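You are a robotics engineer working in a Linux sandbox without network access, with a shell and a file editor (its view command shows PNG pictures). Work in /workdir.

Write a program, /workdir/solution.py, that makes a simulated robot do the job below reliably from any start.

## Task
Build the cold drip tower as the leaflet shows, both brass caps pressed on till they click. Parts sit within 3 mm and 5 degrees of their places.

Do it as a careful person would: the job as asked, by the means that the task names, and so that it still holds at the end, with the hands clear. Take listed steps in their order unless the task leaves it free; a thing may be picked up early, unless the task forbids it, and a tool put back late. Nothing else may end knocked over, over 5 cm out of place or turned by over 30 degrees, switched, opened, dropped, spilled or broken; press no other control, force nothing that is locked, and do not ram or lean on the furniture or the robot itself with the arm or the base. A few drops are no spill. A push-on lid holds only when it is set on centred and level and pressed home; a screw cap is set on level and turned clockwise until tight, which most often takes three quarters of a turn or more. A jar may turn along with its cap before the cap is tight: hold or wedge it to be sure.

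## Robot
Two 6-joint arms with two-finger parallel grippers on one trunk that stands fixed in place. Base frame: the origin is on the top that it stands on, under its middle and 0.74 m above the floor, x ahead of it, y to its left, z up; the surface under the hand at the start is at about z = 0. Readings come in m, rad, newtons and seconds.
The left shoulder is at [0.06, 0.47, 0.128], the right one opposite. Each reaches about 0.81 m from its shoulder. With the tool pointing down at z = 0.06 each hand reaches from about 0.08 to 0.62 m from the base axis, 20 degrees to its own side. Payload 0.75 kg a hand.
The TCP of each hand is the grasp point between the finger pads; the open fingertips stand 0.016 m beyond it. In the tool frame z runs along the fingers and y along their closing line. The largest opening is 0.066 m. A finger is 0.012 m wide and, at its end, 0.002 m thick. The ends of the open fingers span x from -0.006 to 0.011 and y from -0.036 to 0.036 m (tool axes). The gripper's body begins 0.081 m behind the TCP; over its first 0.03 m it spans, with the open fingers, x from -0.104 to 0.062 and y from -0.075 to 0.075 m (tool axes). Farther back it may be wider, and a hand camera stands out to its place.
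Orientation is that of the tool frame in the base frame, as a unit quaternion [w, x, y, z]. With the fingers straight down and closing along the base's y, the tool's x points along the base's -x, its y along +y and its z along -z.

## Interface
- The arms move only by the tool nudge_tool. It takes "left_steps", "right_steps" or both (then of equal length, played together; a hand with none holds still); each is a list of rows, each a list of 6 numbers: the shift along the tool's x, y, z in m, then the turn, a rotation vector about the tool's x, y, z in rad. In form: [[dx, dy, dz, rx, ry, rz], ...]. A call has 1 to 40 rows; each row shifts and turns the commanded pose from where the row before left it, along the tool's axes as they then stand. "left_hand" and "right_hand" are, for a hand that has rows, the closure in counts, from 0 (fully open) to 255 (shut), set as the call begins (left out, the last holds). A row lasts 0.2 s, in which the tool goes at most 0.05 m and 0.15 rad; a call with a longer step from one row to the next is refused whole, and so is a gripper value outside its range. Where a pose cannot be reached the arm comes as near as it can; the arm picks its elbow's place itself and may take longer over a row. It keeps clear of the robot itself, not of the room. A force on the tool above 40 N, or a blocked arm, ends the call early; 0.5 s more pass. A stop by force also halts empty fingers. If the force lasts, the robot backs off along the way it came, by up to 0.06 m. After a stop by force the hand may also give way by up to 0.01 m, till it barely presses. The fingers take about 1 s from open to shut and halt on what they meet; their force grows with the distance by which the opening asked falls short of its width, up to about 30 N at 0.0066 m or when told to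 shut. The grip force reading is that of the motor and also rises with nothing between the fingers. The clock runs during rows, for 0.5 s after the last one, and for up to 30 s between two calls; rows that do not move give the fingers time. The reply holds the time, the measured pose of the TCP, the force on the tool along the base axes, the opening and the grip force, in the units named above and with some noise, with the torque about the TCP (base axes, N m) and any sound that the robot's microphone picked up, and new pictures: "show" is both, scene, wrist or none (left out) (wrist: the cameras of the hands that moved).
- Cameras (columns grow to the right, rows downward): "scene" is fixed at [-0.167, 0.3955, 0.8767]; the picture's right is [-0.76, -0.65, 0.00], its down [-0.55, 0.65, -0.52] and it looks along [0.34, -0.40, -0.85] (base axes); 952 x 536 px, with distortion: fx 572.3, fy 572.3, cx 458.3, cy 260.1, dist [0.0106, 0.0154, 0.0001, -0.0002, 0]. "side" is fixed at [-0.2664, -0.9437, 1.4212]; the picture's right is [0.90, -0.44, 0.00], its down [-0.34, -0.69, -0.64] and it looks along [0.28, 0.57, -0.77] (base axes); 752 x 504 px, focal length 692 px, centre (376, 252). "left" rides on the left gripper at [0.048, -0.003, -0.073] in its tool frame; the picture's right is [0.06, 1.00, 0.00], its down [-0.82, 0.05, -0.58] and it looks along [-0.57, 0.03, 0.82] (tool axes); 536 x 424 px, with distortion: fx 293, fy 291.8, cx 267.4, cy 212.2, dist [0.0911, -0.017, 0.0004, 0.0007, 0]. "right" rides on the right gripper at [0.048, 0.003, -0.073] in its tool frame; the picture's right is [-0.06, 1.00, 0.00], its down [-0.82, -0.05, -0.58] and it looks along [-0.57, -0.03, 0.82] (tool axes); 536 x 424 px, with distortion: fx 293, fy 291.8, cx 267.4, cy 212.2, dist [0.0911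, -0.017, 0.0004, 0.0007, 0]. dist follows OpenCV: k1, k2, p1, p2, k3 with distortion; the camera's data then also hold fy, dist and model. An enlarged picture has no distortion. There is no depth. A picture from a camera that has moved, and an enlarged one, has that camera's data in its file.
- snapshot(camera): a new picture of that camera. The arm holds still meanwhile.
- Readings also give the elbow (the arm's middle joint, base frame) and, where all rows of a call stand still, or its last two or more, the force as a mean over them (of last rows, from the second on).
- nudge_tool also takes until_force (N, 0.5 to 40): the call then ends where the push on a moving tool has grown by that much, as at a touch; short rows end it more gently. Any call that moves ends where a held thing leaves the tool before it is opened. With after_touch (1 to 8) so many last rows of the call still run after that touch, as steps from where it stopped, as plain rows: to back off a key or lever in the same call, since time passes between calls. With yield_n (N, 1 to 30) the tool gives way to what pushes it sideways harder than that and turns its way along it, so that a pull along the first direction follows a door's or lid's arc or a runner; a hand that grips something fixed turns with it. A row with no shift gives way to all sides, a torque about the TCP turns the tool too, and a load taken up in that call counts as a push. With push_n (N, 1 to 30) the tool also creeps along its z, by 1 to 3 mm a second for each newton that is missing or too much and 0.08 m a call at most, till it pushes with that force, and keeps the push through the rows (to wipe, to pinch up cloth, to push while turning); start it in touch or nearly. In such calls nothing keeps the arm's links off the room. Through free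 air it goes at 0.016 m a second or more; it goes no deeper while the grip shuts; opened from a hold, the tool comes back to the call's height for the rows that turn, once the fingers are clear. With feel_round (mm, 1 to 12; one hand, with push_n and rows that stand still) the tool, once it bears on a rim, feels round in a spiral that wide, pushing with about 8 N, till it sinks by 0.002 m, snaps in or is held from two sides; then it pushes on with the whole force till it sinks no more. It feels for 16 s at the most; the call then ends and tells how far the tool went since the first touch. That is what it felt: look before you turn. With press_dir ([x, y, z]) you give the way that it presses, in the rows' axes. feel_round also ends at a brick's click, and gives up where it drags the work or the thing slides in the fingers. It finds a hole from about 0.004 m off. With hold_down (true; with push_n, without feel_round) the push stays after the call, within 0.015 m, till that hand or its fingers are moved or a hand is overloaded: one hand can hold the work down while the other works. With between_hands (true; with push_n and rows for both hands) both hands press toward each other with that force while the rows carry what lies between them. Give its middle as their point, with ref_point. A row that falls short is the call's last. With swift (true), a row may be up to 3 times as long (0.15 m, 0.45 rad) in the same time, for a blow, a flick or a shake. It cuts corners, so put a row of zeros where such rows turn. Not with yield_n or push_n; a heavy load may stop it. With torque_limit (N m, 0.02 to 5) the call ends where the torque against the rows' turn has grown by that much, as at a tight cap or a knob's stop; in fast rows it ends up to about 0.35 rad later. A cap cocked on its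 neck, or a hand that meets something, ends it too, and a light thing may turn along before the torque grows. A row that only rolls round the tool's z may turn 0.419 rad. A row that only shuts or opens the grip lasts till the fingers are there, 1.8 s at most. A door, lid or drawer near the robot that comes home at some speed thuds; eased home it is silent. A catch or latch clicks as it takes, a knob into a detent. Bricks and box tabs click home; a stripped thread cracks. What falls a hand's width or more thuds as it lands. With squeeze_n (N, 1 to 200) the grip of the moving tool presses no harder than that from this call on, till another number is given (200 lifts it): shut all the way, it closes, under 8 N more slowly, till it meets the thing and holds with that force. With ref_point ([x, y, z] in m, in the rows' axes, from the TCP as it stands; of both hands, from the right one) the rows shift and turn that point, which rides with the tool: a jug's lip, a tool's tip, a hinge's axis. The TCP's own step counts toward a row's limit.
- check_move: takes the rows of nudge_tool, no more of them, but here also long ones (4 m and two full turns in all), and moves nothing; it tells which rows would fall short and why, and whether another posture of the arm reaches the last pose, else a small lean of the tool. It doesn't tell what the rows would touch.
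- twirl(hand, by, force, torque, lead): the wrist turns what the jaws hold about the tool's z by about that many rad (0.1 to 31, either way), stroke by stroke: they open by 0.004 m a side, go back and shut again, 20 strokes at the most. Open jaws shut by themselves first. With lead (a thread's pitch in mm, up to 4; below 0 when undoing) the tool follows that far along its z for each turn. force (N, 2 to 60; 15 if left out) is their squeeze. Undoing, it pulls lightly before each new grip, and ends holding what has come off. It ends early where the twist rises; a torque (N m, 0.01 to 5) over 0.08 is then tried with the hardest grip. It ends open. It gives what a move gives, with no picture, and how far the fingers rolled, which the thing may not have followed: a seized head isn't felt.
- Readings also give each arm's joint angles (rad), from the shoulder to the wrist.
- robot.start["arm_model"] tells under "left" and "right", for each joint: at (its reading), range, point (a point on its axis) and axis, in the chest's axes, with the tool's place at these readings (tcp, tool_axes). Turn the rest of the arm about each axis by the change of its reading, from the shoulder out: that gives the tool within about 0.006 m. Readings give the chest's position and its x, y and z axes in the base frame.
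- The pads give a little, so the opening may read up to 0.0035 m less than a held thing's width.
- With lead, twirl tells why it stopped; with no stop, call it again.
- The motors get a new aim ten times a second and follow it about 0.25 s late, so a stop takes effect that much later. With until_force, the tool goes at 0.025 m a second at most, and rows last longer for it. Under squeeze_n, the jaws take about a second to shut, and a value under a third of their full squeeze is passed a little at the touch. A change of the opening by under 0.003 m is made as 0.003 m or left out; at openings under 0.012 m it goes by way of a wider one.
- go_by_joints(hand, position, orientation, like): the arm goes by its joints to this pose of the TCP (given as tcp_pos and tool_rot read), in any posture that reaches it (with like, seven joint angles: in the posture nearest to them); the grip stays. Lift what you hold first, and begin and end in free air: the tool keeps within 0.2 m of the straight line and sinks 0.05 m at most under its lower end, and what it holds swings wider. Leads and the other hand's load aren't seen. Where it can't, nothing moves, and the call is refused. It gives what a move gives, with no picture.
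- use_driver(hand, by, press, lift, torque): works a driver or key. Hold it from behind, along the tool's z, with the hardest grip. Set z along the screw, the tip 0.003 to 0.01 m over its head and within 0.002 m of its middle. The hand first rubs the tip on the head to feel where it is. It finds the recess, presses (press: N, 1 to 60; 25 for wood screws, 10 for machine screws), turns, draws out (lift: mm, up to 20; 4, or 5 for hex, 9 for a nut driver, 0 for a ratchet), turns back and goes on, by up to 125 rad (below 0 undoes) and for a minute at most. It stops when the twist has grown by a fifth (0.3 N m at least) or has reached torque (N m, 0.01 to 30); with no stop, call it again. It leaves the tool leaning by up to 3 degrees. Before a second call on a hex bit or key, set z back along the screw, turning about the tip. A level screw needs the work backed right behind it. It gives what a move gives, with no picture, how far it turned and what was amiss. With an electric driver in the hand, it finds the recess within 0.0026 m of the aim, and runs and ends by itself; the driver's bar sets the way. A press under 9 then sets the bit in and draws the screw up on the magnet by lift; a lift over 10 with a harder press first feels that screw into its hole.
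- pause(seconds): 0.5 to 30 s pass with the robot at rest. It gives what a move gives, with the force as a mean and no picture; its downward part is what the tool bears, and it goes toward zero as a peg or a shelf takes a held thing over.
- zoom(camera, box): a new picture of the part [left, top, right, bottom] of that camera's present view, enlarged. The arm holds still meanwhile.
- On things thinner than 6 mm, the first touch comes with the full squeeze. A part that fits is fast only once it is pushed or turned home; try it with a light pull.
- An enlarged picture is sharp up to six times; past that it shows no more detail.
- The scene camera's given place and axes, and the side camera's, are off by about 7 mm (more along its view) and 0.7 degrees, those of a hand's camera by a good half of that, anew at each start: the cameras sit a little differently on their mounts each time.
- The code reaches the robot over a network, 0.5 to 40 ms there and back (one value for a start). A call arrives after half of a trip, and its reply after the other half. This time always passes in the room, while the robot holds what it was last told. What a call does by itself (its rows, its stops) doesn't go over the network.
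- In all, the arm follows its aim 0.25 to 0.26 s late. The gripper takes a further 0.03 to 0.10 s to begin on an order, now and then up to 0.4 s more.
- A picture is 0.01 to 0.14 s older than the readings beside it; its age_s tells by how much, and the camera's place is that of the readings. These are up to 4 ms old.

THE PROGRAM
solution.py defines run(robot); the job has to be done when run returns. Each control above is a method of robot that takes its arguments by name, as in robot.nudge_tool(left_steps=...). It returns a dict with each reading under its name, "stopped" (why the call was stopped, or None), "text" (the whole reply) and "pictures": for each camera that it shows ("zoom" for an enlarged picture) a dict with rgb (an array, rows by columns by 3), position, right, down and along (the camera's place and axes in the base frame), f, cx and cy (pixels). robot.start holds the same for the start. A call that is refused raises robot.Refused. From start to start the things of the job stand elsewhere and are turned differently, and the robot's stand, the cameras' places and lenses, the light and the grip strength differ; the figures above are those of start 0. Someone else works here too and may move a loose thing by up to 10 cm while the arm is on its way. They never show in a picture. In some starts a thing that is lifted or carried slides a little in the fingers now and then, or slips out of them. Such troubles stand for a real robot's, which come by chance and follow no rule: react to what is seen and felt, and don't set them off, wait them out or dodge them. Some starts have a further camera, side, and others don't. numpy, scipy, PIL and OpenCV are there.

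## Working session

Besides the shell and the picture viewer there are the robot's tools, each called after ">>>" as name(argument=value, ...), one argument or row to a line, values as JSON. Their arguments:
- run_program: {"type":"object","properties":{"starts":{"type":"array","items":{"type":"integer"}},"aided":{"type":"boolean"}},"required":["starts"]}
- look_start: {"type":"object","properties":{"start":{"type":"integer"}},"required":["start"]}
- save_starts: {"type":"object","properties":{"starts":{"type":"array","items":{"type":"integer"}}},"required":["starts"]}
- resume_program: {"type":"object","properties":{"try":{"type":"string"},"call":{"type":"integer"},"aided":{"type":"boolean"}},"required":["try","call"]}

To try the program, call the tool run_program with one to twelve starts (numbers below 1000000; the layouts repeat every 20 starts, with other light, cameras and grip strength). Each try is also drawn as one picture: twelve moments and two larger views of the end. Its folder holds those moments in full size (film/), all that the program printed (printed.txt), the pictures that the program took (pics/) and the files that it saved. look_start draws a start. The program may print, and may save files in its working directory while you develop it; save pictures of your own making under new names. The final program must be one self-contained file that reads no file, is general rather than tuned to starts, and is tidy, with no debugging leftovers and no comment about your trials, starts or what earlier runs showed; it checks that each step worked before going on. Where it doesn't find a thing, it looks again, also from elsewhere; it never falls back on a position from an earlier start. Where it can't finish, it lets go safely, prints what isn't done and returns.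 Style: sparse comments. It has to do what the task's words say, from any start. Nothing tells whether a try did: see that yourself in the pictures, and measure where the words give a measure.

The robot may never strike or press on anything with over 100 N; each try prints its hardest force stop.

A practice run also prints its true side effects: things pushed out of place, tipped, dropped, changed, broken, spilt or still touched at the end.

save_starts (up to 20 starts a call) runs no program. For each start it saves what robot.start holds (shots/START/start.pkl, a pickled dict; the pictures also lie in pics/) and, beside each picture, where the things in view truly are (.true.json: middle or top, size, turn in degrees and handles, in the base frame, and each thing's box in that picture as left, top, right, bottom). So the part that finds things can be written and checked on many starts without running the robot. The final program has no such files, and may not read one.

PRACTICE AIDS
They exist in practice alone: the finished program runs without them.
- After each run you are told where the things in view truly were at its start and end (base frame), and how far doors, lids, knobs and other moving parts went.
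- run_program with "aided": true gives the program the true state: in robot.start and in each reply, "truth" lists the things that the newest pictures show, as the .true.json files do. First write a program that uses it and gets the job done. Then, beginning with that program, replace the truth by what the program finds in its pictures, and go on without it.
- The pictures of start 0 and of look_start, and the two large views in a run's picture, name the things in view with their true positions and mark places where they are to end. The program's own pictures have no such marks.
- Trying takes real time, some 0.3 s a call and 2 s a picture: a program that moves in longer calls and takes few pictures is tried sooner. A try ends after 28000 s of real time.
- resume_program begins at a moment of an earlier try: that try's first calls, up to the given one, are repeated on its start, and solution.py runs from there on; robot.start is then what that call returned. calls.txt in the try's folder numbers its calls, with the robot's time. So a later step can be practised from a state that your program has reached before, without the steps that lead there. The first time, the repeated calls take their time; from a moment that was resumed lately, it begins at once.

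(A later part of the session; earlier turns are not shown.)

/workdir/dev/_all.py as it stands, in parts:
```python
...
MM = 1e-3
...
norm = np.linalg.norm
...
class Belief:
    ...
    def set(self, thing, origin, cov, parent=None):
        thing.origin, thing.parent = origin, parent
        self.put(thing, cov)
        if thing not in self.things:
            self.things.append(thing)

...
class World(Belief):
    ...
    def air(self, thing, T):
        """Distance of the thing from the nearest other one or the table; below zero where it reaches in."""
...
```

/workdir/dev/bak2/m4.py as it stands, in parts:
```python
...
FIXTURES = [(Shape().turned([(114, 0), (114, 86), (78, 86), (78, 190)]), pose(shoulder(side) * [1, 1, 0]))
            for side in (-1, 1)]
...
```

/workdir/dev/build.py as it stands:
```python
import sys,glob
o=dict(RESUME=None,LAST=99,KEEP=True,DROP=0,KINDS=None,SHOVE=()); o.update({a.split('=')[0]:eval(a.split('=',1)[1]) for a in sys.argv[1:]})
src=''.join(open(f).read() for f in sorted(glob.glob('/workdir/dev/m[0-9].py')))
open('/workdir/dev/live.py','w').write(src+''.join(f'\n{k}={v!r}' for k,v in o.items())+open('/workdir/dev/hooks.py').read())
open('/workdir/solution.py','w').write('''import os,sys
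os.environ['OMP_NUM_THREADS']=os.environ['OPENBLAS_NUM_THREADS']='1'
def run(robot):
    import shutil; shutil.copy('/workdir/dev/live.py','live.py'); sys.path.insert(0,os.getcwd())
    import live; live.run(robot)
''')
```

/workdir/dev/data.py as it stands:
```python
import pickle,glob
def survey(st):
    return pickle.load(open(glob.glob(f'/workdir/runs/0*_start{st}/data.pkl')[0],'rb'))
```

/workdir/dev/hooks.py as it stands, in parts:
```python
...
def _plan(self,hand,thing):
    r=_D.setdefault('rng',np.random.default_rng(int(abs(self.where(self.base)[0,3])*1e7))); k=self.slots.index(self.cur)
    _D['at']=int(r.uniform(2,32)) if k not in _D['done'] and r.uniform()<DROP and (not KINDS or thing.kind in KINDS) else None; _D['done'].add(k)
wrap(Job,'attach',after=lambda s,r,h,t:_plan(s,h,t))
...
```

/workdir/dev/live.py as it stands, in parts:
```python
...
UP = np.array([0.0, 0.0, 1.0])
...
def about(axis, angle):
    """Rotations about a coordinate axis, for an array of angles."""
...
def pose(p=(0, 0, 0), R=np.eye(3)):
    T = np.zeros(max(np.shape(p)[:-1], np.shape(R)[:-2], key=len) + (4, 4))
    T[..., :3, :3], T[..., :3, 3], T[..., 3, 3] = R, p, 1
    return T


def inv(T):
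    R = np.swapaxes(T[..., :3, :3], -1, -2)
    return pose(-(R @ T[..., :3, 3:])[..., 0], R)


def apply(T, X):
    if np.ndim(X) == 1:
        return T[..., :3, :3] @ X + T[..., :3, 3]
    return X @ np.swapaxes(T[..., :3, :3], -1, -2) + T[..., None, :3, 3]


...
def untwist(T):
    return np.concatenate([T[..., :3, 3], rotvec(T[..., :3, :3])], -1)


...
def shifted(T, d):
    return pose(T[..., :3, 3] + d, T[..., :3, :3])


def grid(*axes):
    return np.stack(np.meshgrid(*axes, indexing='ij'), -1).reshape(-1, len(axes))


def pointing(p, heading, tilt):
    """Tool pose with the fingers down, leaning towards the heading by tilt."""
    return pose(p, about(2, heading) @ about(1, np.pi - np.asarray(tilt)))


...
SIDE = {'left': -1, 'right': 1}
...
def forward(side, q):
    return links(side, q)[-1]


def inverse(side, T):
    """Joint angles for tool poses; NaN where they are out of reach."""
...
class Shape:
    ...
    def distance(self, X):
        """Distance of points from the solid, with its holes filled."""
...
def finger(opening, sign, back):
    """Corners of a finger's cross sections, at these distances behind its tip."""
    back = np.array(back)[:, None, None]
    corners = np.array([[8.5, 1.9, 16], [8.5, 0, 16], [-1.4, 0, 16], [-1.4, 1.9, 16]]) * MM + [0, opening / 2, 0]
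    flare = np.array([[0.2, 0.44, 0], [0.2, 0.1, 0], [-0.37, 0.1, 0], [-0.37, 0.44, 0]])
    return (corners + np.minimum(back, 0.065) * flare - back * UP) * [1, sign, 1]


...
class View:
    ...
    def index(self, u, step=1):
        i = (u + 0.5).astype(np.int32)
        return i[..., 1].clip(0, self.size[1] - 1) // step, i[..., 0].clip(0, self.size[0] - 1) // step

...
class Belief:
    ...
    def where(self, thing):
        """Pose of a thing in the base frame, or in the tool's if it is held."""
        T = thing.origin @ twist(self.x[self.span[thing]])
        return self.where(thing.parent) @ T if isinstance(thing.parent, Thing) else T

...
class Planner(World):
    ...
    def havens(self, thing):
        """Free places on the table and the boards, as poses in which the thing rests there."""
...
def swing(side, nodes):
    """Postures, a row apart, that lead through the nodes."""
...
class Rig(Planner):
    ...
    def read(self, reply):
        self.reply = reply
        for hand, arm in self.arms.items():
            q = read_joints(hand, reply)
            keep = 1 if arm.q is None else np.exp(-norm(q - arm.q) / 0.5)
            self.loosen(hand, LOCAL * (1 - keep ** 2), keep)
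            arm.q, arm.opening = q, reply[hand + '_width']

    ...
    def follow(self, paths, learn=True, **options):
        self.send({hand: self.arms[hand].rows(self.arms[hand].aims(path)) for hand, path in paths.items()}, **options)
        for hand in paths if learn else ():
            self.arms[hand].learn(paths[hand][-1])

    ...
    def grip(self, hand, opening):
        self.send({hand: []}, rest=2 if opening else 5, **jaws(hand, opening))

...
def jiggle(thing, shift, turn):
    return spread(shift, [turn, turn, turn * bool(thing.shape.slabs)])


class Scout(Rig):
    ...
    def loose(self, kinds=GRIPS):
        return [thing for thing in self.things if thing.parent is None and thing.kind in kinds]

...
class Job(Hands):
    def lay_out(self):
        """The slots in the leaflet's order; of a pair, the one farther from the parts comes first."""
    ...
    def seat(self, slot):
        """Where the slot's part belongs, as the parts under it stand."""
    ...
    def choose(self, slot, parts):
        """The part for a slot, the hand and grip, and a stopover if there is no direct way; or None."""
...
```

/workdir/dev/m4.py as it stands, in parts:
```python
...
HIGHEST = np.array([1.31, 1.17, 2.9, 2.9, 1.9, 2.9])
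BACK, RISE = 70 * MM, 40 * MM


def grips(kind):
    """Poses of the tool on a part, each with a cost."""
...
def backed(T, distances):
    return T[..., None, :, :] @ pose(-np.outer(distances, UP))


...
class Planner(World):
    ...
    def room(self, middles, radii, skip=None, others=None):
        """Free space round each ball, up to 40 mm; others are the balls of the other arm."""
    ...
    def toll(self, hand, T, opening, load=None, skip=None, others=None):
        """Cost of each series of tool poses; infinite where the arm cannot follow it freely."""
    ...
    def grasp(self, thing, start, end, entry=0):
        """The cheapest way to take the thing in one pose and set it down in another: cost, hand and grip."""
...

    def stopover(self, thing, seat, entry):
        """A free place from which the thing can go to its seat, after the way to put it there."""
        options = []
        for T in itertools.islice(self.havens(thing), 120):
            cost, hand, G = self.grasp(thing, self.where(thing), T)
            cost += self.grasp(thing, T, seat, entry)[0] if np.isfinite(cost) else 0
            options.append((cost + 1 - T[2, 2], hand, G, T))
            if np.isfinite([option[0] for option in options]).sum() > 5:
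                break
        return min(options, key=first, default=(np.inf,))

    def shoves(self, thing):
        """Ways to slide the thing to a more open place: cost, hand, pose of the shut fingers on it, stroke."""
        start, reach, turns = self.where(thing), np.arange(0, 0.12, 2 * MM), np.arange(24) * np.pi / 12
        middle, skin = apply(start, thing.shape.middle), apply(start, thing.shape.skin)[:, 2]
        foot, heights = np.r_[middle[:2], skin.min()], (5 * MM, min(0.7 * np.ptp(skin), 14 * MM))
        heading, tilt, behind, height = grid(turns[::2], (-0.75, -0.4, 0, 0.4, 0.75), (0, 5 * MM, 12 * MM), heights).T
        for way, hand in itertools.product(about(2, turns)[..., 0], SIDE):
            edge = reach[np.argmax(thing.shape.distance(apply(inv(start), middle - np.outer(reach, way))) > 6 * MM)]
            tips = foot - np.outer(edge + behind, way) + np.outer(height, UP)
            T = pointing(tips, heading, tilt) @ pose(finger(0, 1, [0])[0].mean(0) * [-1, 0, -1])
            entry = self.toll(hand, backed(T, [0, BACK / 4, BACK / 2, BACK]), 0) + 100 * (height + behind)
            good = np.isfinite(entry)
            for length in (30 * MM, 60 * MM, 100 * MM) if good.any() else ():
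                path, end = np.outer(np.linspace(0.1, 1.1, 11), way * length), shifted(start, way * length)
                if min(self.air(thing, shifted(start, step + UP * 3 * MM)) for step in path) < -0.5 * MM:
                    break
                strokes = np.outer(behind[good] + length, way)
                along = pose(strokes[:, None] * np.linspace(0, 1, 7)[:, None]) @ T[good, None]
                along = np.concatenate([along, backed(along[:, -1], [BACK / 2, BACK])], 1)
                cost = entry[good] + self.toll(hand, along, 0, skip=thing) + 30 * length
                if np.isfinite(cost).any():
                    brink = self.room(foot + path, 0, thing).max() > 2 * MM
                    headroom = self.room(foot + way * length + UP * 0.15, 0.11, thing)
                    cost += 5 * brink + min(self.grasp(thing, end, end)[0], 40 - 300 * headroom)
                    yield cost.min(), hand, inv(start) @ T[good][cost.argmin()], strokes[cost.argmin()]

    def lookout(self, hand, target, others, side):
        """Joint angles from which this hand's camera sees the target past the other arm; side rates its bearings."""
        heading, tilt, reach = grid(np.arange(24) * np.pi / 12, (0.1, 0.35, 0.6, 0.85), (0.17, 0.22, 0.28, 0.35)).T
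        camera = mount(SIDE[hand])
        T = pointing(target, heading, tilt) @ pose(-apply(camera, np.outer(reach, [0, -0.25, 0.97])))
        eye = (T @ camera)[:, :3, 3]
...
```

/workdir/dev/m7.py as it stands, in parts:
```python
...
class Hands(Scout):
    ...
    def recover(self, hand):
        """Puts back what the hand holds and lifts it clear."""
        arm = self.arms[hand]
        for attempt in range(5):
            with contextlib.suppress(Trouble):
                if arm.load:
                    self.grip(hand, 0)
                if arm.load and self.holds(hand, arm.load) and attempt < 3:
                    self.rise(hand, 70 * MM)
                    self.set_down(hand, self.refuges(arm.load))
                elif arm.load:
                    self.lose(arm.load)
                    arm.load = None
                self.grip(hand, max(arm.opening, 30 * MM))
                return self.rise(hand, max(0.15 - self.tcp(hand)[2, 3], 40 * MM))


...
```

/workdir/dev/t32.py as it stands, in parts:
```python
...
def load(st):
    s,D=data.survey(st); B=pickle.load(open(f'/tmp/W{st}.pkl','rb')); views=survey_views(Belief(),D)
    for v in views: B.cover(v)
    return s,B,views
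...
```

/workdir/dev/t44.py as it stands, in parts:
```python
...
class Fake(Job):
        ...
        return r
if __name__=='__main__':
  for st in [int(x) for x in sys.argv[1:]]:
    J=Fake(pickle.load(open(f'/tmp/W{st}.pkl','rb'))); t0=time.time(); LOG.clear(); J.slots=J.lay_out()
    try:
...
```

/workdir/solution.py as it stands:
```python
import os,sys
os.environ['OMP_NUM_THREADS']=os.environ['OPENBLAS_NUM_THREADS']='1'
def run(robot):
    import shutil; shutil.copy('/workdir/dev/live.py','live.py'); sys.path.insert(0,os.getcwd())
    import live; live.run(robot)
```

```bash
cd /workdir; grep -h "out of reach" runs/*/log.txt | grep '!!' | cut -c1-420 | head -20; grep -n "HIGHEST =" dev/bak*/m4.py dev/m4.py; python3 - <<'E'
import pickle
s=pickle.load(open('/workdir/shots/0/start.pkl','rb'))
print(s['arm_model']['right']['range'])
E
grep -h -B6 "left the tool" runs/0[12]*/log.txt runs/03[12]*/log.txt | grep "gripped\|take\|!!" | cut -c1-120 | head -70
```

```text
   !! 152 nudge_tool None ["left hand out of reach, approached as far as the arm can: row 1 (row 1: the arm would meet the robot's body; short by 0.004 m and 0.0 rad)"] [-0.646, -0.108, 0.0, 2.587, 0.623, 1.194, 0.532]
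   !! 160 nudge_tool None ["left hand out of reach, approached as far as the arm can: row 2 (row 2: the arm would meet the robot's body; short by 0.005 m and 0.0 rad)"] [-0.654, -0.113, 0.0, 2.588, 0.616, 1.194, 0.534]
   !! 168 nudge_tool None ["left hand out of reach, approached as far as the arm can: row 2 (row 2: the arm would meet the robot's body; short by 0.005 m and 0.0 rad)"] [-0.651, -0.108, 0.0, 2.59, 0.618, 1.197, 0.524]
   !! 176 nudge_tool None ["left hand out of reach, approached as far as the arm can: row 2 (row 2: the arm would meet the robot's body; short by 0.005 m and 0.0 rad)"] [-0.648, -0.106, 0.0, 2.585, 0.623, 1.196, 0.531]
   !! 184 nudge_tool None ["left hand out of reach, approached as far as the arm can: row 2 (row 2: the arm would meet the robot's body; short by 0.005 m and 0.0 rad)"] [-0.635, -0.115, 0.0, 2.592, 0.625, 1.187, 0.546]
   !! 192 nudge_tool None ["left hand out of reach, approached as far as the arm can: row 2 (row 2: the arm would meet the robot's body; short by 0.005 m and 0.0 rad)"] [-0.642, -0.11, 0.0, 2.588, 0.62, 1.192, 0.538]
   !! 200 nudge_tool None ["left hand out of reach, approached as far as the arm can: row 2 (row 2: the arm would meet the robot's body; short by 0.005 m and 0.0 rad)"] [-0.646, -0.112, 0.0, 2.587, 0.621, 1.196, 0.532]
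   !! 208 nudge_tool None ["left hand out of reach, approached as far as the arm can: row 2 (row 2: the arm would meet the robot's body; short by 0.005 m and 0.0 rad)"] [-0.653, -0.108, 0.0, 2.588, 0.616, 1.196, 0.538]
   !! 216 nudge_tool None ["left hand out of reach, approached as far as the arm can: row 2 (row 2: the arm would meet the robot's body; short by 0.006 m and 0.0 rad)"] [-0.654, -0.115, 0.0, 2.592, 0.621, 1.192, 0.534]
   !! 224 nudge_tool None ["left hand out of reach, approached as far as the arm can: row 2 (row 2: the arm would meet the robot's body; short by 0.005 m and 0.0 rad)"] [-0.649, -0.108, 0.0, 2.587, 0.625, 1.194, 0.529]
   !! 226 nudge_tool None ["left hand out of reach, approached as far as the arm can: row 6 (row 6: the arm would meet the robot's body; short by 0.005 m and 0.0 rad)"] [1.223, -0.028, 0.0, 2.517, 0.501, 1.285, -2.78]
   !! 232 nudge_tool None ["left hand out of reach, approached as far as the arm can: row 7 (row 7: the arm would meet the robot's body; short by 0.004 m and 0.0 rad)"] [1.23, -0.021, 0.0, 2.515, 0.501, 1.281, -2.78]
   !! 238 nudge_tool None ["left hand out of reach, approached as far as the arm can: row 4 (row 4: the arm would meet the robot's body; short by 0.01 m and 0.0 rad)"] [1.037, -0.319, 0.0, 2.524, 0.234, 1.288, 0.368]
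   !! 244 nudge_tool None ["left hand out of reach, approached as far as the arm can: row 3 (row 3: the arm would meet the robot's body; short by 0.007 m and 0.0 rad)"] [1.047, -0.323, 0.0, 2.52, 0.229, 1.293, 0.372]
   !! 294 nudge_tool None ["left hand out of reach, approached as far as the arm can: row 3 (row 3: the arm would meet the robot's body; short by 0.006 m and 0.0 rad)"] [1.192, -0.133, 0.0, 2.543, 0.229, 1.194, 0.213]
dev/bak1/m4.py:14:HIGHEST = np.array([1.31, 1.17, 2.9, 2.9, 1.9, 2.9])
dev/bak2/m4.py:14:HIGHEST = np.array([1.31, 1.17, 2.9, 2.9, 1.9, 2.9])
dev/bak3/m4.py:17:HIGHEST = np.array([1.31, 1.17, 2.9, 2.9, 1.9, 2.9])
dev/bak4/m4.py:17:HIGHEST = np.array([1.31, 1.17, 2.9, 2.9, 1.9, 2.9])
dev/m4.py:17:HIGHEST = np.array([1.31, 1.17, 2.9, 2.9, 1.9, 2.9])
[[-3.05433, 3.05433], [-1.81514, 1.22173], [0.0, 0.0], [0.03491, 3.10669], [-3.05433, 3.05433], [-1.8326, 2.19911], [-3.05433, 3.05433]]
 take left cap at [396.8 259.7 21.7] lean 88 tilt 0.90
  gripped width 18.7 force 32.7 inhand [12.8 -0.0 16.1] ax [-44.8 0.0 -35.8]
   !! 342 nudge_tool stopped in row 12 (left hand): the held thing left the tool; the commanded pose is now the measured
 take right glass at [268.6 -223.2 9.6] lean 0 tilt 0.50
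  gripped width 57.1 force 33.1 inhand [24.9 -0.0 50.1] ax [-26.9 0.0 -50.6]
   !! 403 nudge_tool stopped in row 6 (right hand): the held thing left the tool; the commanded pose is now the measured
 take right deck at [387.2 -47.1 -0.1] lean 0 tilt 0.00
  gripped width 55.1 force 32.8 inhand [4.1 0.0 22.4] ax [-0.1 -0.0 -57.3]
   !! 524 nudge_tool stopped in row 25 (right hand): the held thing left the tool; the commanded pose is now the measure
 take left chamber at [252.7 347.0 23.5] lean 90 tilt 0.90
  gripped width 46.6 force 31.1 inhand [38.3 -0.0 32.4] ax [-44.9 0.0 -35.6]
   !! 190 nudge_tool stopped in row 6 (left hand): the held thing left the tool; the commanded pose is now the measured 
 take right deck at [317.7 54.0 9.9] lean 0 tilt 0.25
  gripped width 55.1 force 31.9 inhand [6.1 0.0 19.3] ax [-14.1 -0.0 -55.5]
   !! 488 nudge_tool stopped in row 4 (right hand): the held thing left the tool; the commanded pose is now the measured
 take right needle at [353.2 -416.2 0.7] lean 0 tilt 0.50
  gripped width 11.3 force 33.2 inhand [40.0 -0.0 75.3] ax [-27.6 0.0 -50.2]
   !! 390 nudge_tool stopped in row 6 (right hand): the held thing left the tool; the commanded pose is now the measured
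 take left carafe at [363.5 197.4 10.4] lean 1 tilt 0.25
  gripped width 55.1 force 33.1 inhand [12.9 0.0 43.9] ax [-14.3 -0.0 -55.5]
   !! 46 nudge_tool stopped in row 6 (left hand): the held thing left the tool; the commanded pose is now the measured o
 take left dark post at [369.4 272.5 9.8] lean 0 tilt 0.50
  gripped width 20.3 force 33.3 inhand [42.7 0.0 72.6] ax [-27.8 -0.0 -50.1]
   !! 90 nudge_tool stopped in row 8 (left hand): the held thing left the tool; the commanded pose is now the measured o
 take right glass at [268.7 -223.0 10.7] lean 1 tilt 0.50
  gripped width 56.4 force 25.8 inhand [28.1 -0.0 49.9] ax [-27.5 0.0 -50.3]
   !! 368 nudge_tool stopped in row 6 (right hand): the held thing left the tool; the commanded pose is now the measured
 take left chamber at [252.1 346.7 23.4] lean 90 tilt 0.90
  gripped width 46.9 force 24.8 inhand [38.1 0.0 32.4] ax [-44.9 -0.0 -35.6]
   !! 181 nudge_tool stopped in row 6 (left hand): the held thing left the tool; the commanded pose is now the measured 
 take left plunger at [289.8 246.3 10.9] lean 0 tilt 0.50
  gripped width 6.7 force 32.5 inhand [30.5 0.0 54.5] ax [-27.5 -0.0 -50.3]
   !! 178 nudge_tool stopped in row 6 (left hand): the held thing left the tool; the commanded pose is now the measured 
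 take left plunger at [293.7 226.8 10.9] lean 0 tilt 0.50
  gripped width 6.8 force 33.0 inhand [28.5 -0.0 54.0] ax [-27.3 0.0 -50.4]
   !! 180 nudge_tool stopped in row 7 (left hand): the held thing left the tool; the commanded pose is now the measured 
 take left cap at [393.0 117.1 9.6] lean 90 tilt 1.35
  gripped width 18.7 force 32.9 inhand [13.1 -0.0 11.0] ax [-55.9 0.0 -12.5]
   !! 357 nudge_tool stopped in row 6 (left hand): the held thing left the tool; the commanded pose is now the measured 
 take left carafe at [364.6 172.1 10.8] lean 0 tilt 0.25
  gripped width 55.0 force 25.2 inhand [13.5 -0.0 42.8] ax [-14.1 0.0 -55.5]
   !! 42 nudge_tool stopped in row 7 (left hand): the held thing left the tool; the commanded pose is now the measured o
 take right deck at [439.4 -302.6 10.0] lean 0 tilt 0.50
  gripped width 55.0 force 25.5 inhand [8.9 0.0 17.5] ax [-27.6 -0.0 -50.2]
   !! 314 nudge_tool stopped in row 7 (right hand): the held thing left the tool; the commanded pose is now the measured
 take left cap at [393.0 117.1 9.6] lean 90 tilt 1.35
  gripped width 18.7 force 32.9 inhand [13.2 0.0 10.5] ax [-55.9 -0.0 -12.6]
   !! 356 nudge_tool stopped in row 6 (left hand): the held thing left the tool; the commanded pose is now the measured 
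 take right deck at [439.8 -302.2 9.6] lean 0 tilt 0.70
  gripped width 55.0 force 31.7 inhand [9.9 -0.0 18.1] ax [-36.9 0.0 -43.8]
   !! 233 nudge_tool stopped in row 6 (right hand): the held thing left the tool; the commanded pose is now the measured
  gripped width 11.7 force 31.0 inhand [53.1 -0.0 67.7] ax [-36.8 0.0 -43.9]
   !! 687 nudge_tool stopped in row 10 (right hand): the held thing left the tool; the commanded pose is now the measure
 take left cap at [434.0 143.8 10.3] lean 0 tilt 0.50
  gripped width 18.9 force 26.9 inhand [13.0 0.0 19.2] ax [-27.8 -0.0 -50.1]
   !! 311 nudge_tool stopped in row 6 (left hand): the held thing left the tool; the commanded pose is now the measured 
 take left carafe at [362.8 197.6 10.8] lean 0 tilt 0.25
  gripped width 54.2 force 32.8 inhand [14.1 0.0 42.8] ax [-14.3 -0.0 -55.5]
   !! 42 nudge_tool stopped in row 6 (left hand): the held thing left the tool; the commanded pose is now the measured o
 take left cap at [437.6 138.1 10.2] lean 0 tilt 0.50
  gripped width 18.3 force 33.1 inhand [11.0 -0.0 19.6] ax [-27.6 0.0 -50.2]
   !! 303 nudge_tool stopped in row 7 (left hand): the held thing left the tool; the commanded pose is now the measured 
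```

```bash
cd /workdir; cat dev/m[1-7].py > /tmp/all.py; cat /tmp/all.py > solution.py; cat >> solution.py <<'E'


def run(robot):
    job = Job(robot)
    for hand in SIDE:
        side=SIDE[hand]; arm=job.arms[hand]
        job.follow({hand: swing(side,[arm.q, inverse(side,pointing([0.2,-0.22*side,0.2],1.2*side,0.2))])})
        for x,y,z in [(0.14,.2,.01),(0.12,.2,.01),(0.1,.2,.01),(0.08,.2,.01),(0.04,.2,.01),(0.0,.2,.01),(-0.04,.2,.01),(0.12,.15,.01),(0.1,.15,.01),(0.06,.15,.01),(0.1,.28,.01),(0.06,.28,.01),(0.06,.2,.2),(0.0,.2,.2)]:
            T=pointing([x,-y*side,z],1.5*side,0.1); A=forward(side,arm.aim)
            mid=shifted(T,UP*(0.2-z))
            rows=[untwist(inv(A)@mid).tolist(),untwist(inv(mid)@T).tolist()]
            r=robot.check_move(**{hand+'_steps':rows})
            print(hand,x,y,z,inverse(side,T)[[0,2]].round(2),r['text'][:150].replace('\n',' '))
E
```

```text
(no output)
```

>>> run_program(
  starts=[0],
)

```text
start 0: the program ran to its end; ended at 8 s after 32 calls; force stops 0; side effects: none; picture: runs/036_start0/film.png
truly, at the start (base frame, m): drip tower base middle [0.186, -0.062, 0.017], turned -9.0 degrees; long dark post middle [0.318, 0.33, 0.064], turned -90.0 degrees; short pale post middle [0.318, -0.31, 0.057], turned -90.0 degrees; wooden deck middle [0.386, 0.265, 0.015], turned -90.0 degrees; long dark post middle [0.318, 0.27, 0.064], turned -90.0 degrees; short pale post middle [0.318, -0.37, 0.057], turned -90.0 degrees; wooden deck middle [0.384, -0.233, 0.015], turned 88.0 degrees; glass carafe middle [0.327, 0.1, 0.037], turned 5.0 degrees; white carafe lid middle [0.176, 0.228, 0.017], turned 79.0 degrees; amber coffee chamber middle [0.212, 0.351, 0.037], turned 123.0 degrees; filter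 plunger middle [0.244, 0.196, 0.037], turned -97.0 degrees; black chamber lid middle [0.124, 0.298, 0.007], turned -166.0 degrees; blue water glass middle [0.218, -0.22, 0.04], turned -90.0 degrees; drip needle middle [0.291, -0.225, 0.051], turned -32.0 degrees; blue lid middle [0.241, -0.34, 0.017], turned -90.0 degrees; brass cap middle [0.399, 0.105, 0.011], turned 115.0 degrees
truly, at the end (base frame, m): drip tower base middle [0.186, -0.062, 0.017], turned -9.0 degrees; long dark post middle [0.318, 0.33, 0.064], turned -90.0 degrees; short pale post middle [0.318, -0.31, 0.057], turned -90.0 degrees; wooden deck middle [0.386, 0.265, 0.015], turned -90.0 degrees; long dark post middle [0.318, 0.27, 0.064], turned -90.0 degrees; short pale post middle [0.318, -0.37, 0.057], turned -90.0 degrees; wooden deck middle [0.384, -0.233, 0.015], turned 88.0 degrees; glass carafe middle [0.327, 0.1, 0.037], turned 5.0 degrees; white carafe lid middle [0.176, 0.228, 0.017], turned 79.0 degrees; amber coffee chamber middle [0.212, 0.351, 0.037], turned 123.0 degrees; filter plunger middle [0.244, 0.196, 0.037], turned -97.0 degrees; black chamber lid middle [0.124, 0.298, 0.007], turned -166.0 degrees; blue water glass middle [0.218, -0.22, 0.04], turned -90.0 degrees; drip needle middle [0.291, -0.225, 0.051], turned -32.0 degrees; blue lid middle [0.241, -0.34, 0.017], turned -90.0 degrees; brass cap middle [0.399, 0.105, 0.011], turned 115.0 degrees
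hes the last pos
left 0.0 0.2 0.2 [1.81 2.01] left hand would fall short: row 1, 2 (row 1: the arm would meet the robot's body; short by 0.123 m and 0.192 rad; no clear posture reaches the last po
right 0.14 0.2 0.01 [1.27 2.4 ] every row is in reach
right 0.12 0.2 0.01 [1.34 2.42] every row is in reach
right 0.1 0.2 0.01 [1.42 2.43] right hand would fall short: row 1, 2 (row 1: the arm would meet the robot's body; short by 0.022 m and 0.07 rad; no clear posture reaches the last po
right 0.08 0.2 0.01 [1.5  2.44] right hand would fall short: row 1, 2 (row 1: the arm would meet the robot's body; short by 0.043 m and 0.105 rad; no clear posture reaches the last p
right 0.04 0.2 0.01 [1.66 2.44] right hand would fall short: row 1, 2 (row 1: the arm would meet the robot's body; short by 0.084 m and 0.175 rad; no clear posture reaches the last p
right 0.0 0.2 0.01 [1.81 2.41] right hand would fall short: row 1, 2 (row 1: the arm would meet the robot's body; short by 0.124 m and 0.192 rad; no clear posture reaches the last p
right -0.04 0.2 0.01 [1.96 2.37] right hand would fall short: row 1, 2 (row 1: the arm would meet the robot's body; short by 0.164 m and 0.227 rad; no clear posture reaches the last p
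right 0.12 0.15 0.01 [1.38 2.24] right hand would fall short: row 1, 2 (row 1: the arm would meet the robot's body; short by 0.015 m and 0.052 rad; no clear posture reaches the last p
right 0.1 0.15 0.01 [1.44 2.25] right hand would fall short: row 1, 2 (row 1: the arm would meet the robot's body; short by 0.037 m and 0.087 rad; no clear posture reaches the last p
right 0.06 0.15 0.01 [1.58 2.26] right hand would fall short: row 1, 2 (row 1: the arm would meet the robot's body; short by 0.077 m and 0.157 rad; no clear posture reaches the last p
right 0.1 0.28 0.01 [1.35 2.69] right hand would fall short: row 2 (row 2: the arm would meet the robot's body; short by 0.189 m and 0.0 rad; no clear posture reaches the last pose f
right 0.06 0.28 0.01 [1.58 2.71] right hand would fall short: row 1, 2 (row 1: the arm would meet the robot's body; short by 0.053 m and 0.122 rad; no clear posture reaches the last p
right 0.06 0.2 0.2 [1.58 2.03] right hand would fall short: row 1, 2 (row 1: the arm would meet the robot's body; short by 0.063 m and 0.14 rad; no clear posture reaches the last po
right 0.0 0.2 0.2 [1.81 2.01] right hand would fall short: row 1, 2 (row 1: the arm would meet the robot's body; short by 0.124 m and 0.192 rad; no clear posture reaches the last p
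```

```bash
cd /workdir/dev; cp final_033.py ../solution.py; ls /tmp/W*.pkl | wc -l; sed -n 1,25p t44.py; cat lib.py | head -20
```

```text
20
# offline planner test with a perfect fake robot
from lib import *
import _all
LOG=[]
_all.log=lambda *a:None; _all.f1=lambda *a:''; _all.print=lambda *a:LOG.append(' '.join(map(str,a)))
class Fake(Job):
    def __init__(s,B):
        s.__dict__.update(B.__dict__); s.arms={h:Arm(h) for h in SIDE}; s.base=s.things[0]; s.clicked=False; s.seen=[]; s.reply={'left_ft_force':0,'right_ft_force':0}; s.rows=0; s.worst=(1,''); s.stale=False; s.hand='left'
        for h,a in s.arms.items(): a.q=a.aim=survey_posture(h,*SURVEY[-1]); a.opening=OPEN
        for t in s.things: t.shape=SHAPES[t.kind]
        for t in s.loose(): s.settle(t)
    def follow(s,paths,learn=True,**o):
        for h,p in paths.items():
            a=s.arms[h]; s.rows+=len(p)
            if h+'_hand' in o: a.opening=np.interp(o[h+'_hand'],[0,60,120,180,220,255],[66,50,35,19,10,0])*MM
            a.q=a.aim=p[-1]
    def grip(s,h,o): s.arms[h].opening=o
    def holds(s,h,t): s.arms[h].opening=GRIPS[t.kind][0]*MM; return True
    def look(s,*a): return []
    def press(s,h,seat): s.clicked=True; s.steer(h,seat,0)
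    def take(s,h,t,G): LOG.append(f'{t.kind[:4]}{h[0].upper()}{np.arctan2(G[:3,2]@np.cross([0,0,1],G[:3,1])*-1,-G[2,2]):.1f}'); Job.take(s,h,t,G)
    def set_down(s,h,Ts): Ts=list(Ts); T=Ts[0]; LOG.append(f'>{(T[:2,3]*1e3).round()}{lean(T):.0f}'.replace(' ','').replace('.',',')); Job.set_down(s,h,Ts)
    def survey(s,l): return True
    def rescan(s,*a): raise KeyError('rescan')
    def lookout(s,*a):
import os,glob
os.environ['OMP_NUM_THREADS']='1';os.environ['OPENBLAS_NUM_THREADS']='1'
import pickle,time,sys
_src=''.join(open(f).read() for f in sorted(glob.glob('/workdir/dev/m[0-9].py')))+open('/workdir/dev/dbg.py').read()
open('/workdir/dev/_all.py','w').write(_src) if not os.path.exists('/workdir/dev/_all.py') or open('/workdir/dev/_all.py').read()!=_src else None
from _all import *
import data
cv2.setNumThreads(1)
```

```bash
cd /workdir/dev; python3 - <<'E'
s=open('m4.py').read()
a=s.index('    def shoves(self, thing):'); b=s.index('    def lookout(')
new='''    def shoves(self, thing):
        """Ways to push the thing to a more open place: cost, hand, pose of the shut fingers on it, stroke."""
        start, reach, turns = self.where(thing), np.arange(0, 0.12, 2 * MM), np.arange(24) * np.pi / 12
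        middle, skin = apply(start, thing.shape.middle), apply(start, thing.shape.skin)[:, 2]
        foot, heights = np.r_[middle[:2], skin.min()], (5 * MM, min(0.7 * np.ptp(skin), 14 * MM))
        heading, tilt, behind, height = grid(turns[::2], (-0.75, -0.4, 0, 0.4, 0.75), (0, 5 * MM, 12 * MM), heights).T
        levers = (0, -70 * MM, 70 * MM) if thing.shape.slabs else (0,)
        for way, lever, hand in itertools.product(about(2, turns)[..., 0], levers, SIDE):
            aside = lever * np.cross(UP, way)
            depths = thing.shape.distance(apply(inv(start), middle + aside - np.outer(reach, way)))
            tips = foot + aside - np.outer(reach[np.argmax(depths > 6 * MM)] + behind, way) + np.outer(height, UP)
            T = pointing(tips, heading, tilt) @ pose(finger(0, 1, [0])[0].mean(0) * [-1, 0, -1])
            entry = self.toll(hand, backed(T, [0, BACK / 4, BACK / 2, BACK]), 0) + 100 * (height + behind)
            good = np.isfinite(entry) & (depths[0] < 0 or not lever)
            for length in (30 * MM, 60 * MM, 100 * MM) if good.any() else ():
                steps = np.linspace(0.1, 1.1, 11) * length / (GYRATION ** 2 + lever ** 2)
                path = np.outer(steps, way) * GYRATION ** 2
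                slid = pose(middle + path, about(2, -lever * steps)) @ shifted(start, -middle)
                if min(self.air(thing, shifted(S, UP * 3 * MM)) for S in slid) < -0.5 * MM:
                    break
                strokes = np.outer(behind[good] + length, way)
                along = pose(strokes[:, None] * np.linspace(0, 1, 7)[:, None]) @ T[good, None]
                along = np.concatenate([along, backed(along[:, -1], [BACK / 2, BACK])], 1)
                cost = entry[good] + self.toll(hand, along, 0, skip=thing) + 30 * length
                if np.isfinite(cost).any():
                    brink, end = self.room(foot + path, 0, thing).max() > 2 * MM, foot + path[-2]
                    cramped = 40 - 300 * self.room(end + UP * 0.15, 0.11, thing) + 400 * max(0.2 - end[0], 0)
                    cost += 5 * brink + min(self.grasp(thing, slid[-2], slid[-2])[0], cramped)
                    yield cost.min(), hand, inv(start) @ T[good][cost.argmin()], strokes[cost.argmin()]

'''
s=s[:a]+new+s[b:]
s=s.replace("BACK, RISE = 70 * MM, 40 * MM\n","BACK, RISE = 70 * MM, 40 * MM\n# How a deck turns when it is pushed off its middle\nGYRATION = 67 * MM\n")
open('m4.py','w').write(s)
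E
cat > t80.py <<'E'
# decks dropped flat near the robot; pushes simulated with their own model
from t44 import *
def setup(rng):
    st=rng.integers(20,40); J=Fake(pickle.load(open(f'/tmp/W{st}.pkl','rb'))); J.slots=J.lay_out()
    k=rng.choice([4,10])
    for s in J.slots[:k]:
        t=J.loose([s.kind])[0]; J.set(t,inv(J.where(J.base))@J.seat(s),jiggle(t,1,1),J.base); s.thing=t
    s=J.slots[k]; ts=J.loose([s.kind]); t=ts[rng.integers(len(ts))]
    for o in ts:
        if o is not t: o.kind='x'+o.kind
    return st,J,s,t
def ok(J,t,T): return J.air(t,shifted(T,UP*2*MM))>-0.3*MM and all(sh.distance(apply(inv(F)@T,t.shape.skin)).min()>0 for sh,F in FIXTURES)
def push(J,t,T,tip,stroke,c):
    way=stroke/norm(stroke)
    for d in np.arange(0,norm(stroke),MM):
        p=tip+way*d; p[2]=T[2,3]+5*MM
        for _ in range(3):
            if t.shape.distance(apply(inv(T),p)[None])[0]<3*MM:
                m=T[:3,3]; e=np.cross(UP,way)@(p-m); k=.5*MM/(c*c+e*e)
                N=pose(m+way*k*c*c,about(2,-e*k))@shifted(T,-m)
                if not ok(J,t,N): return T,'blocked'
                T=N
    return T,''
if __name__=='__main__':
  for n in range(int(sys.argv[1]),int(sys.argv[2])):
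    rng=np.random.default_rng(n); st,J,s,t=setup(rng)
    for _ in range(500):
        T=pose([rng.uniform(.05,.24),rng.uniform(-.25,.25),0],about(2,rng.uniform(0,np.pi)))
        if ok(J,t,T): break
    out=f'{(T[:2,3]*1e3).round()}{np.degrees(np.arctan2(T[1,0],T[0,0])):.0f}'; t0=time.time(); J.set(t,T,jiggle(t,1,1))
    for k in range(7):
        r=J.choose(s,[t])
        if r: out+=' d' if r[-1] is None else ' s'; break
        O=sorted(J.shoves(t),key=first)
        if not O: out+=' X'; break
        c,h,G,k=O[0]; T,w=push(J,t,T,apply(T@G,np.array([.0035,0,.016])),k,rng.uniform(.05,.085)); J.set(t,T,jiggle(t,1,1))
        out+=f' {c:.0f}{h[0]}{w}->{(T[:2,3]*1e3).round()}{np.degrees(np.arctan2(T[1,0],T[0,0])):.0f}'
    print(n,st,out.replace('.',''),round(time.time()-t0),flush=True)
E
python3 -c "import lib"; (timeout 560 python3 t80.py 0 20 > /tmp/a.txt 2>&1 &  timeout 560 python3 t80.py 20 40 > /tmp/b.txt 2>&1; wait); cat /tmp/a.txt /tmp/b.txt
```

```text
0 37 [ 101 -230]3 4r->[  77 -230]3 4r->[  53 -223]3 4r->[  29 -223]3 5r->[   4 -223]3 6r->[ -20 -230]3 7r->[ -23 -242]-5 8r->[ -48 -236]-5 94
1 29 [100 125]50 d 0
2 36 [102  79]101 8l->[123  79]74 s 22
3 36 [202  41]17 d 0
4 34 [ 83 186]98 7l->[136 200]98 d 20
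5 33 [  59 -226]180 4r->[  35 -226]180 s 32
6 28 [115 -65]67 90r->[106 -56]60 97r->[ 97 -47]50 96r->[103 -71]50 87r->[112 -76]61 87r->[112 -54]61 93r->[106 -48]49 90r->[112 -55]63 89
7 38 [107 187]1 d 0
8 34 [124 -31]67 X 12
9 28 [  51 -160]141 d 0
10 35 [ 89 164]27 s 4
11 22 [ 76 144]121 7l->[102 151]144 d 18
12 32 [  86 -160]63 8r->[ 101 -175]38 d 19
13 37 [ 65 223]110 7l->[ 81 233]140 d 16
14 23 [119 101]155 d 0
15 38 [ 124 -134]96 d 0
16 30 [ 132 -203]63 d 0
17 34 [ 91 -57]77 18r->[ 91 -33]77 d 11
18 37 [ 103 -209]175 d 0
19 31 [ 102 -220]56 d 0
20 37 [  64 -201]178 d 0
21 26 [ 71 229]122 6l->[ 78 236]134 s 23
22 35 [ 91 149]76 s 2
23 20 [ 52 164]46 s 4
24 27 [159   3]102 d 0
25 30 [ 87 245]142 d 0
26 37 [ 63 106]146 d 0
27 20 [136  74]161 d 0
28 33 [ 64 231]62 s 2
29 38 [102 130]175 d 0
30 22 [ 111 -158]70 86r->[ 100 -152]82 89r->[  91 -147]93 87r->[ 101 -144]82 88r->[  92 -139]93 95r->[  75 -156]93 93r->[  81 -133]93 96rblocked->[  82 -129]93 80
31 30 [ 84 239]54 d 0
32 37 [128  25]74 d 0
33 37 [118 128]98 7lblocked->[101 119]74 d 21
34 21 [ 52 178]105 11l->[ 84 178]54 d 16
35 22 [ 81 239]64 d 0
36 27 [  97 -179]59 d 0
37 23 [109   3]114 s 6
38 24 [ 58 168]89 8l->[100 156]48 d 15
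39 39 [ 94 220]120 d 0
```

```bash
cd /workdir/dev; cat > t81.py <<'E'
from t80 import *
n=int(sys.argv[1]); rng=np.random.default_rng(n); st,J,s,t=setup(rng)
for _ in range(500):
    T=pose([rng.uniform(.05,.24),rng.uniform(-.25,.25),0],about(2,rng.uniform(0,np.pi)))
    if ok(J,t,T): break
J.set(t,T,jiggle(t,1,1)); seat=J.seat(s); print(J.slots.index(s),(seat[:3,3]*1e3).round(),np.degrees(np.arctan2(seat[1,0],seat[0,0])))
print(J.grasp(t,T,T)[:2])
H=list(itertools.islice(J.havens(t),120)); print(len(H))
for h in H[:40]: print((h[:3,3]*1e3).round(),round(np.degrees(np.arctan2(h[1,0],h[0,0]))),J.grasp(t,T,h)[:2],J.grasp(t,h,seat,s.gates[0])[:2])
E
python3 t81.py 0 | sed 's/np.float64//g'
```

```text
10 [308.   1. 184.] -31.254961131717348
((2.5494066800107427), 'right')
16
[350. 439.   0.] 0 ((inf), 'left') ((1.2356359976191018), 'left')
[131. 166.   0.] 105 ((inf), 'left') ((inf), 'left')
[176. -68.   0.] 150 ((9.773644152424334), 'right') ((inf), 'left')
[379. 192.  10.] 30 ((inf), 'left') ((0.5697283202266974), 'left')
[324. 172.  10.] 0 ((inf), 'left') ((0.5442652274815771), 'left')
[128.  24.   0.] 75 ((inf), 'left') ((2.2703960677630755), 'left')
[350. 188.  10.] 0 ((inf), 'left') ((0.5334375531047701), 'left')
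[388. 185.  10.] 0 ((inf), 'left') ((0.5143094333687634), 'left')
[280. 223.  10.] 60 ((inf), 'left') ((0.581543820895035), 'left')
[125.   3.   0.] 90 ((inf), 'left') ((inf), 'left')
[126.  16.   0.] 90 ((inf), 'left') ((inf), 'left')
[164. -66.   0.] 150 ((8.182744067737453), 'right') ((inf), 'left')
[338. 189.  10.] 0 ((inf), 'left') ((0.5393218028620963), 'left')
[139. 219.   0.] 105 ((inf), 'left') ((1.507553865288319), 'left')
[275. 225.  10.] 60 ((inf), 'left') ((0.582404876957864), 'left')
[137.  -4.   0.] 120 ((inf), 'left') ((inf), 'left')
```

```bash
cd /workdir; grep -H "left the tool" runs/*/printed.txt | sed 's/runs\/\([0-9]*\)_start\([0-9]*\).printed.txt:\([a-z ]*\):.*row \([0-9]*\).*/\2 \3 \4/' | sort -n | awk '{k=$1" "$2; if(!(k in s)){s[k]=1; printf "%s; ",$0}}'; echo; echo; cat runs/02[3-5]*/printed.txt runs/03[23]*/printed.txt | sed 's/stopped in row.*): //' | cut -c1-90 | sort | uniq -c | sort -rn
```

```text
20 deck 25; 22 chamber 6; 26 deck 4; 41 cap 12; 41 glass 6; 61 needle 6; 64 carafe 6; 71 cap 10; 79 dark post 8; 81 glass 6; 82 chamber 6; 83 plunger 6; 91 cap 6; 91 plunger 7; 97 deck 6; 97 needle 10; 99 carafe 7; 99 deck 7; 103 cap 6; 104 carafe 6; 107 cap 7; 115 cap 7; 120 carafe 5; 120 deck 38; 121 chamber 6; 122 cap 7; 123 plunger 5; 

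     46 The tower is built and both caps have clicked.
      9 cap: there is no way to take it
      6 cap: the move was cut short: the held thing left the tool; the commanded pose is now the m
      5 black lid: there is no way to take it
      4 black lid: it is not seen
      3 plunger: the move was cut short: the held thing left the tool; the commanded pose is now t
      3 carafe: the move was cut short: the held thing left the tool; the commanded pose is now th
      2 deck: the move was cut short: the held thing left the tool; the commanded pose is now the 
      2 deck: the deck is not where it was
      2 chamber: the move was cut short: the held thing left the tool; the commanded pose is now t
      2 chamber: the chamber is not where it was
      2 carafe: the carafe is not where it was
      2 cap: the hand does not get to the cap
      2 cap: the cap is not where it was
      2 blue lid: the blue lid is not where it was
      1 plunger: the plunger is not where it was
      1 glass: the move was cut short: the held thing left the tool; the commanded pose is now the
      1 deck: there is no way to take it
      1 deck: the hand does not get to the deck
      1 deck: a straight move is out of reach
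      1 dark post: the move was cut short: the held thing left the tool; the commanded pose is now
      1 cap: there is no way to set down the cap
      1 cap: the move was cut short: the force on the tool passed its limit at 42 N (the readings 
      1 black lid: the black lid is not where it was
      1 Not in place: plunger
      1 Not in place: deck, cap, cap, glass, needle, blue lid
      1 Not in place: cap, glass, needle, blue lid
      1 Not in place: black lid, pale post, pale post, deck, cap, cap, glass, needle, blue lid
```

```bash
cd /workdir; grep -n go_by runs/033_start120/calls.txt; for r in runs/033_start1*; do echo $r $(grep -c go_by $r/calls.txt); done; sed -n '385,412p' runs/033_start120/calls.txt | awk '{printf "%s:%s:%s ", $1,$2,substr($4,1,4)}'; ls runs/033_start120/pics | grep png | sed -n '150,175p' | tr '\n' ' '
```

```text
1:1 0.8 s go_by_joints
2:2 1.5 s go_by_joints
45:45 81.6 s go_by_joints
350:350 581.9 s go_by_joints
530:530 987.0 s go_by_joints
runs/033_start114 2
runs/033_start115 3
runs/033_start116 2
runs/033_start117 2
runs/033_start118 2
runs/033_start119 2
runs/033_start120 5
runs/033_start121 3
runs/033_start122 3
runs/033_start123 3
runs/033_start124 2
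runs/033_start125 2
385:661.2:snap 386:673.7:nudg 387:678.5:nudg 388:678.5:snap 389:682.1:nudg 390:682.1:snap 391:685.3:nudg 392:685.3:snap 393:707.3:nudg 394:707.3:snap 395:709.7:nudg 396:709.7:snap 397:711.7:nudg 398:712.6:nudg 399:713.5:nudg 400:714.4:nudg 401:716.8:nudg 402:719.3:nudg 403:720.6:nudg 404:722.9:nudg 405:726.8:nudg 406:726.8:snap 407:731.4:nudg 408:731.4:snap 409:734.8:nudg 410:734.8:snap 411:737.2:nudg 412:737.2:snap 426_right.png 430_right.png 432_right.png 434_right.png 436_left.png 439_left.png 449_left.png 451_left.png 453_left.png 455_left.png 457_left.png 459_left.png 461_left.png 464_left.png 466_left.png 468_left.png 470_left.png 472_left.png 474_left.png 483_left.png 485_left.png 487_left.png 489_left.png 491_left.png 493_left.png 495_left.png 
```

```bash
cd /workdir/dev; python3 - <<'E'
s=open('m4.py').read()
s=s.replace('''                    cramped = 40 - 300 * self.room(end + UP * 0.15, 0.11, thing) + 400 * max(0.2 - end[0], 0)
                    cost += 5 * brink + min(self.grasp(thing, slid[-2], slid[-2])[0], cramped)
''','''                    cramped = 40 - 300 * self.room(end + UP * 0.15, 0.11, thing)
                    cost += 5 * brink + 200 * max(0.2 - end[0], 0) + min(self.grasp(thing, slid[-2], slid[-2])[0], cramped)
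''')
old=s[s.index('    def stopover('):s.index('    def shoves(')]
new='''    def stopover(self, thing, seat, entry):
        """The way to put the thing on a free place, if possible one from which it can go to its seat."""
        options = []
        for T in itertools.islice(self.havens(thing), 120):
            cost, hand, G = self.grasp(thing, self.where(thing), T)
            if np.isfinite(cost):
                cost += min(self.grasp(thing, T, seat, entry)[0], 100 + 100 * norm(T[:2, 3] - seat[:2, 3]))
                options.append((cost + 1 - T[2, 2], hand, G, T))
            if sum(option[0] < 100 for option in options) > 5:
                break
        return min(options, key=first, default=(np.inf,))

'''
s=s.replace(old,new)
open('m4.py','w').write(s)
s=open('m7.py').read()
s=s.replace('''                self.grip(hand, max(arm.opening, 30 * MM))
                return''','''                if arm.opening > 1.5 * MM:
                    self.grip(hand, max(arm.opening, 30 * MM))
                return''')
open('m7.py','w').write(s)
s=open('t80.py').read()
s=s.replace('''        if r: out+=' d' if r[-1] is None else ' s'; break
''','''        if r and r[-1] is None: out+=' d'; break
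        if r: T=r[-1]; J.set(t,T,jiggle(t,1,1)); out+=f' s{(T[:2,3]*1e3).round()}'; continue
''')
open('t80.py','w').write(s)
E
python3 -c "import lib"; (timeout 560 python3 t80.py 0 16 > /tmp/a.txt 2>&1 &  timeout 560 python3 t80.py 28 50 > /tmp/b.txt 2>&1; wait); cat /tmp/a.txt /tmp/b.txt | grep -v '[0-9] d [0-9]*$'
```

```text
0 37 [ 101 -230]3 s[164 -66] s[182 -62] s[384 208] d 15
5 33 [  59 -226]180 s[354 -95] s[415 -44] d 17
6 28 [115 -65]67 71r->[106 -56]60 77r->[ 97 -47]50 76r->[103 -71]50 70r->[108 -80]61 67r->[115 -56]61 72r->[108 -50]49 73r->[113 -57]62 97
8 34 [124 -31]67 X 13
10 35 [ 89 164]27 s[172  47] d 5
28 33 [ 64 231]62 s[344 176] d 3
30 22 [ 111 -158]70 66r->[ 100 -152]82 67r->[  91 -147]93 68r->[ 101 -144]82 66r->[  92 -139]93 69r->[  71 -151]93 71r->[  51 -163]93 73r->[  33 -180]93 86
37 23 [109   3]114 s[159  24] d 6
41 33 [  93 -168]158 s[354 -95] s[415 -44] d 18
49 20 [ 53 138]179 s[354 -30] d 3
```

```bash
cd /workdir/dev; python3 build.py LAST=11 "RESUME=('/workdir/runs/034_start120/state10.pkl',353,1)"
```

```text
(no output)
```

>>> resume_program(
  try="033_start120",
  call=353,
)

```text
start 120: the program ran to its end; ended at 791 s after 100 calls; force stops 0; side effects: none; picture: runs/037_start120/film.png
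truly, at the start (base frame, m): drip tower base middle [0.186, -0.062, 0.017], turned -9.0 degrees; long dark post middle [0.318, 0.33, 0.064], turned -90.0 degrees; short pale post middle [0.318, -0.31, 0.057], turned -90.0 degrees; wooden deck middle [0.386, 0.265, 0.015], turned -90.0 degrees; long dark post middle [0.318, 0.27, 0.064], turned -90.0 degrees; short pale post middle [0.318, -0.37, 0.057], turned -90.0 degrees; wooden deck middle [0.384, -0.233, 0.015], turned 88.0 degrees; glass carafe middle [0.327, 0.099, 0.037], turned 5.0 degrees; white carafe lid middle [0.176, 0.228, 0.017], turned 79.0 degrees; amber coffee chamber middle [0.212, 0.351, 0.037], turned 123.0 degrees; filter plunger middle [0.244, 0.196, 0.037], turned -97.0 degrees; black chamber lid middle [0.124, 0.298, 0.007], turned -166.0 degrees; blue water glass middle [0.218, -0.22, 0.04], turned -90.0 degrees; drip needle middle [0.291, -0.225, 0.051], turned -32.0 degrees; blue lid middle [0.241, -0.34, 0.017], turned -90.0 degrees; brass cap middle [0.399, 0.105, 0.011], turned 115.0 degrees
truly, at the end (base frame, m): drip tower base middle [0.186, -0.062, 0.017], turned -9.0 degrees; long dark post middle [0.256, -0.073, 0.074], turned -153.0 degrees; short pale post middle [0.114, -0.051, 0.161], turned 30.0 degrees; wooden deck middle [0.185, -0.062, 0.189], turned -9.0 degrees; long dark post middle [0.114, -0.051, 0.074], turned 119.0 degrees; short pale post middle [0.257, -0.073, 0.161], turned -37.0 degrees; wooden deck middle [0.186, -0.062, 0.109], turned 171.0 degrees; glass carafe middle [0.186, -0.062, 0.044], turned -67.0 degrees; white carafe lid middle [0.185, -0.062, 0.075], turned 86.0 degrees; amber coffee chamber middle [0.185, -0.063, 0.129], turned -50.0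 degrees; filter plunger middle [0.185, -0.063, 0.145], turned -103.0 degrees; black chamber lid middle [0.184, -0.063, 0.157], turned -102.0 degrees; blue water glass middle [0.218, -0.22, 0.04], turned -90.0 degrees; drip needle middle [0.291, -0.225, 0.051], turned -32.0 degrees; blue lid middle [0.241, -0.34, 0.017], turned -90.0 degrees; brass cap middle [0.399, 0.105, 0.011], turned 115.0 degrees
deck: the deck is not where it was
```

```bash
cd /workdir/dev; grep -v "^  look\|steer\|glide gap" ../runs/037_start120/log.txt | cut -c1-200 | head -30; sed -i 's/r.uniform(2,32)/r.uniform(*ROWS)/' hooks.py; sed -i 's/SHOVE=())/SHOVE=(),ROWS=(2,32))/' build.py; python3 build.py LAST=11 DROP=1 "KINDS=('deck',)" "ROWS=(12,40)" KEEP=False
```

```text
 take left deck at [387.8 263.5 9.7] lean 0 tilt 0.50
  TROUBLE the deck is not where it was
 RESCAN ['deck']
    probe deck 0.00 ('[181.9 -59.6 189.4]', 13)
    find deck 1.06 ('[102.8 151.5 -0.7]', 1)
 rescanned; missing [] [('blue lid', '[242.4 -341.4 9.7]', 1), ('glass', '[218.8 -221.8 10.6]', 1), ('needle', '[292.3 -226.6 10.6]', 0), ('cap', '[327.5 -173.6 10.4]', 0), ('cap', '[400.6 103.7 0.1]'
 FREE deck [103.3 152.0 0.0] [-0.0 -0.0 1.0]
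  shove 57 34.9 left middle [103.3 152.0 5.0] stroke [-52.0 -30.0 0.0]
  shove from left [113.4 238.6 7.1] [-0.4 0.0 -0.9]
 RESCAN ['deck']
    probe deck 0.00 ('[182.2 -64.4 186.0]', 12)
    find deck 1.13 ('[78.7 138.1 0.6]', 1)
 rescanned; missing [] [('blue lid', '[242.3 -341.5 9.8]', 1), ('glass', '[218.8 -221.9 10.9]', 1), ('needle', '[292.4 -226.5 10.5]', 0), ('cap', '[327.5 -173.6 10.2]', 0), ('cap', '[400.6 103.8 0.1]'
 take left deck at [78.5 137.5 0.0] lean 0 tilt 0.70
  gripped width 55.2 force 32.7 inhand [-9.4 0.0 34.5] ax [-36.6 0.0 -44.1]
 take right deck at [183.3 49.7 -0.2] lean 0 tilt 0.25
  gripped width 54.9 force 33.4 inhand [1.0 -0.0 20.0] ax [14.0 0.0 -55.6]
 SITS True deck [-0.6 0.3 0.5] 2.3 0.67
FILL 11 cap call 453 cpu 49
```

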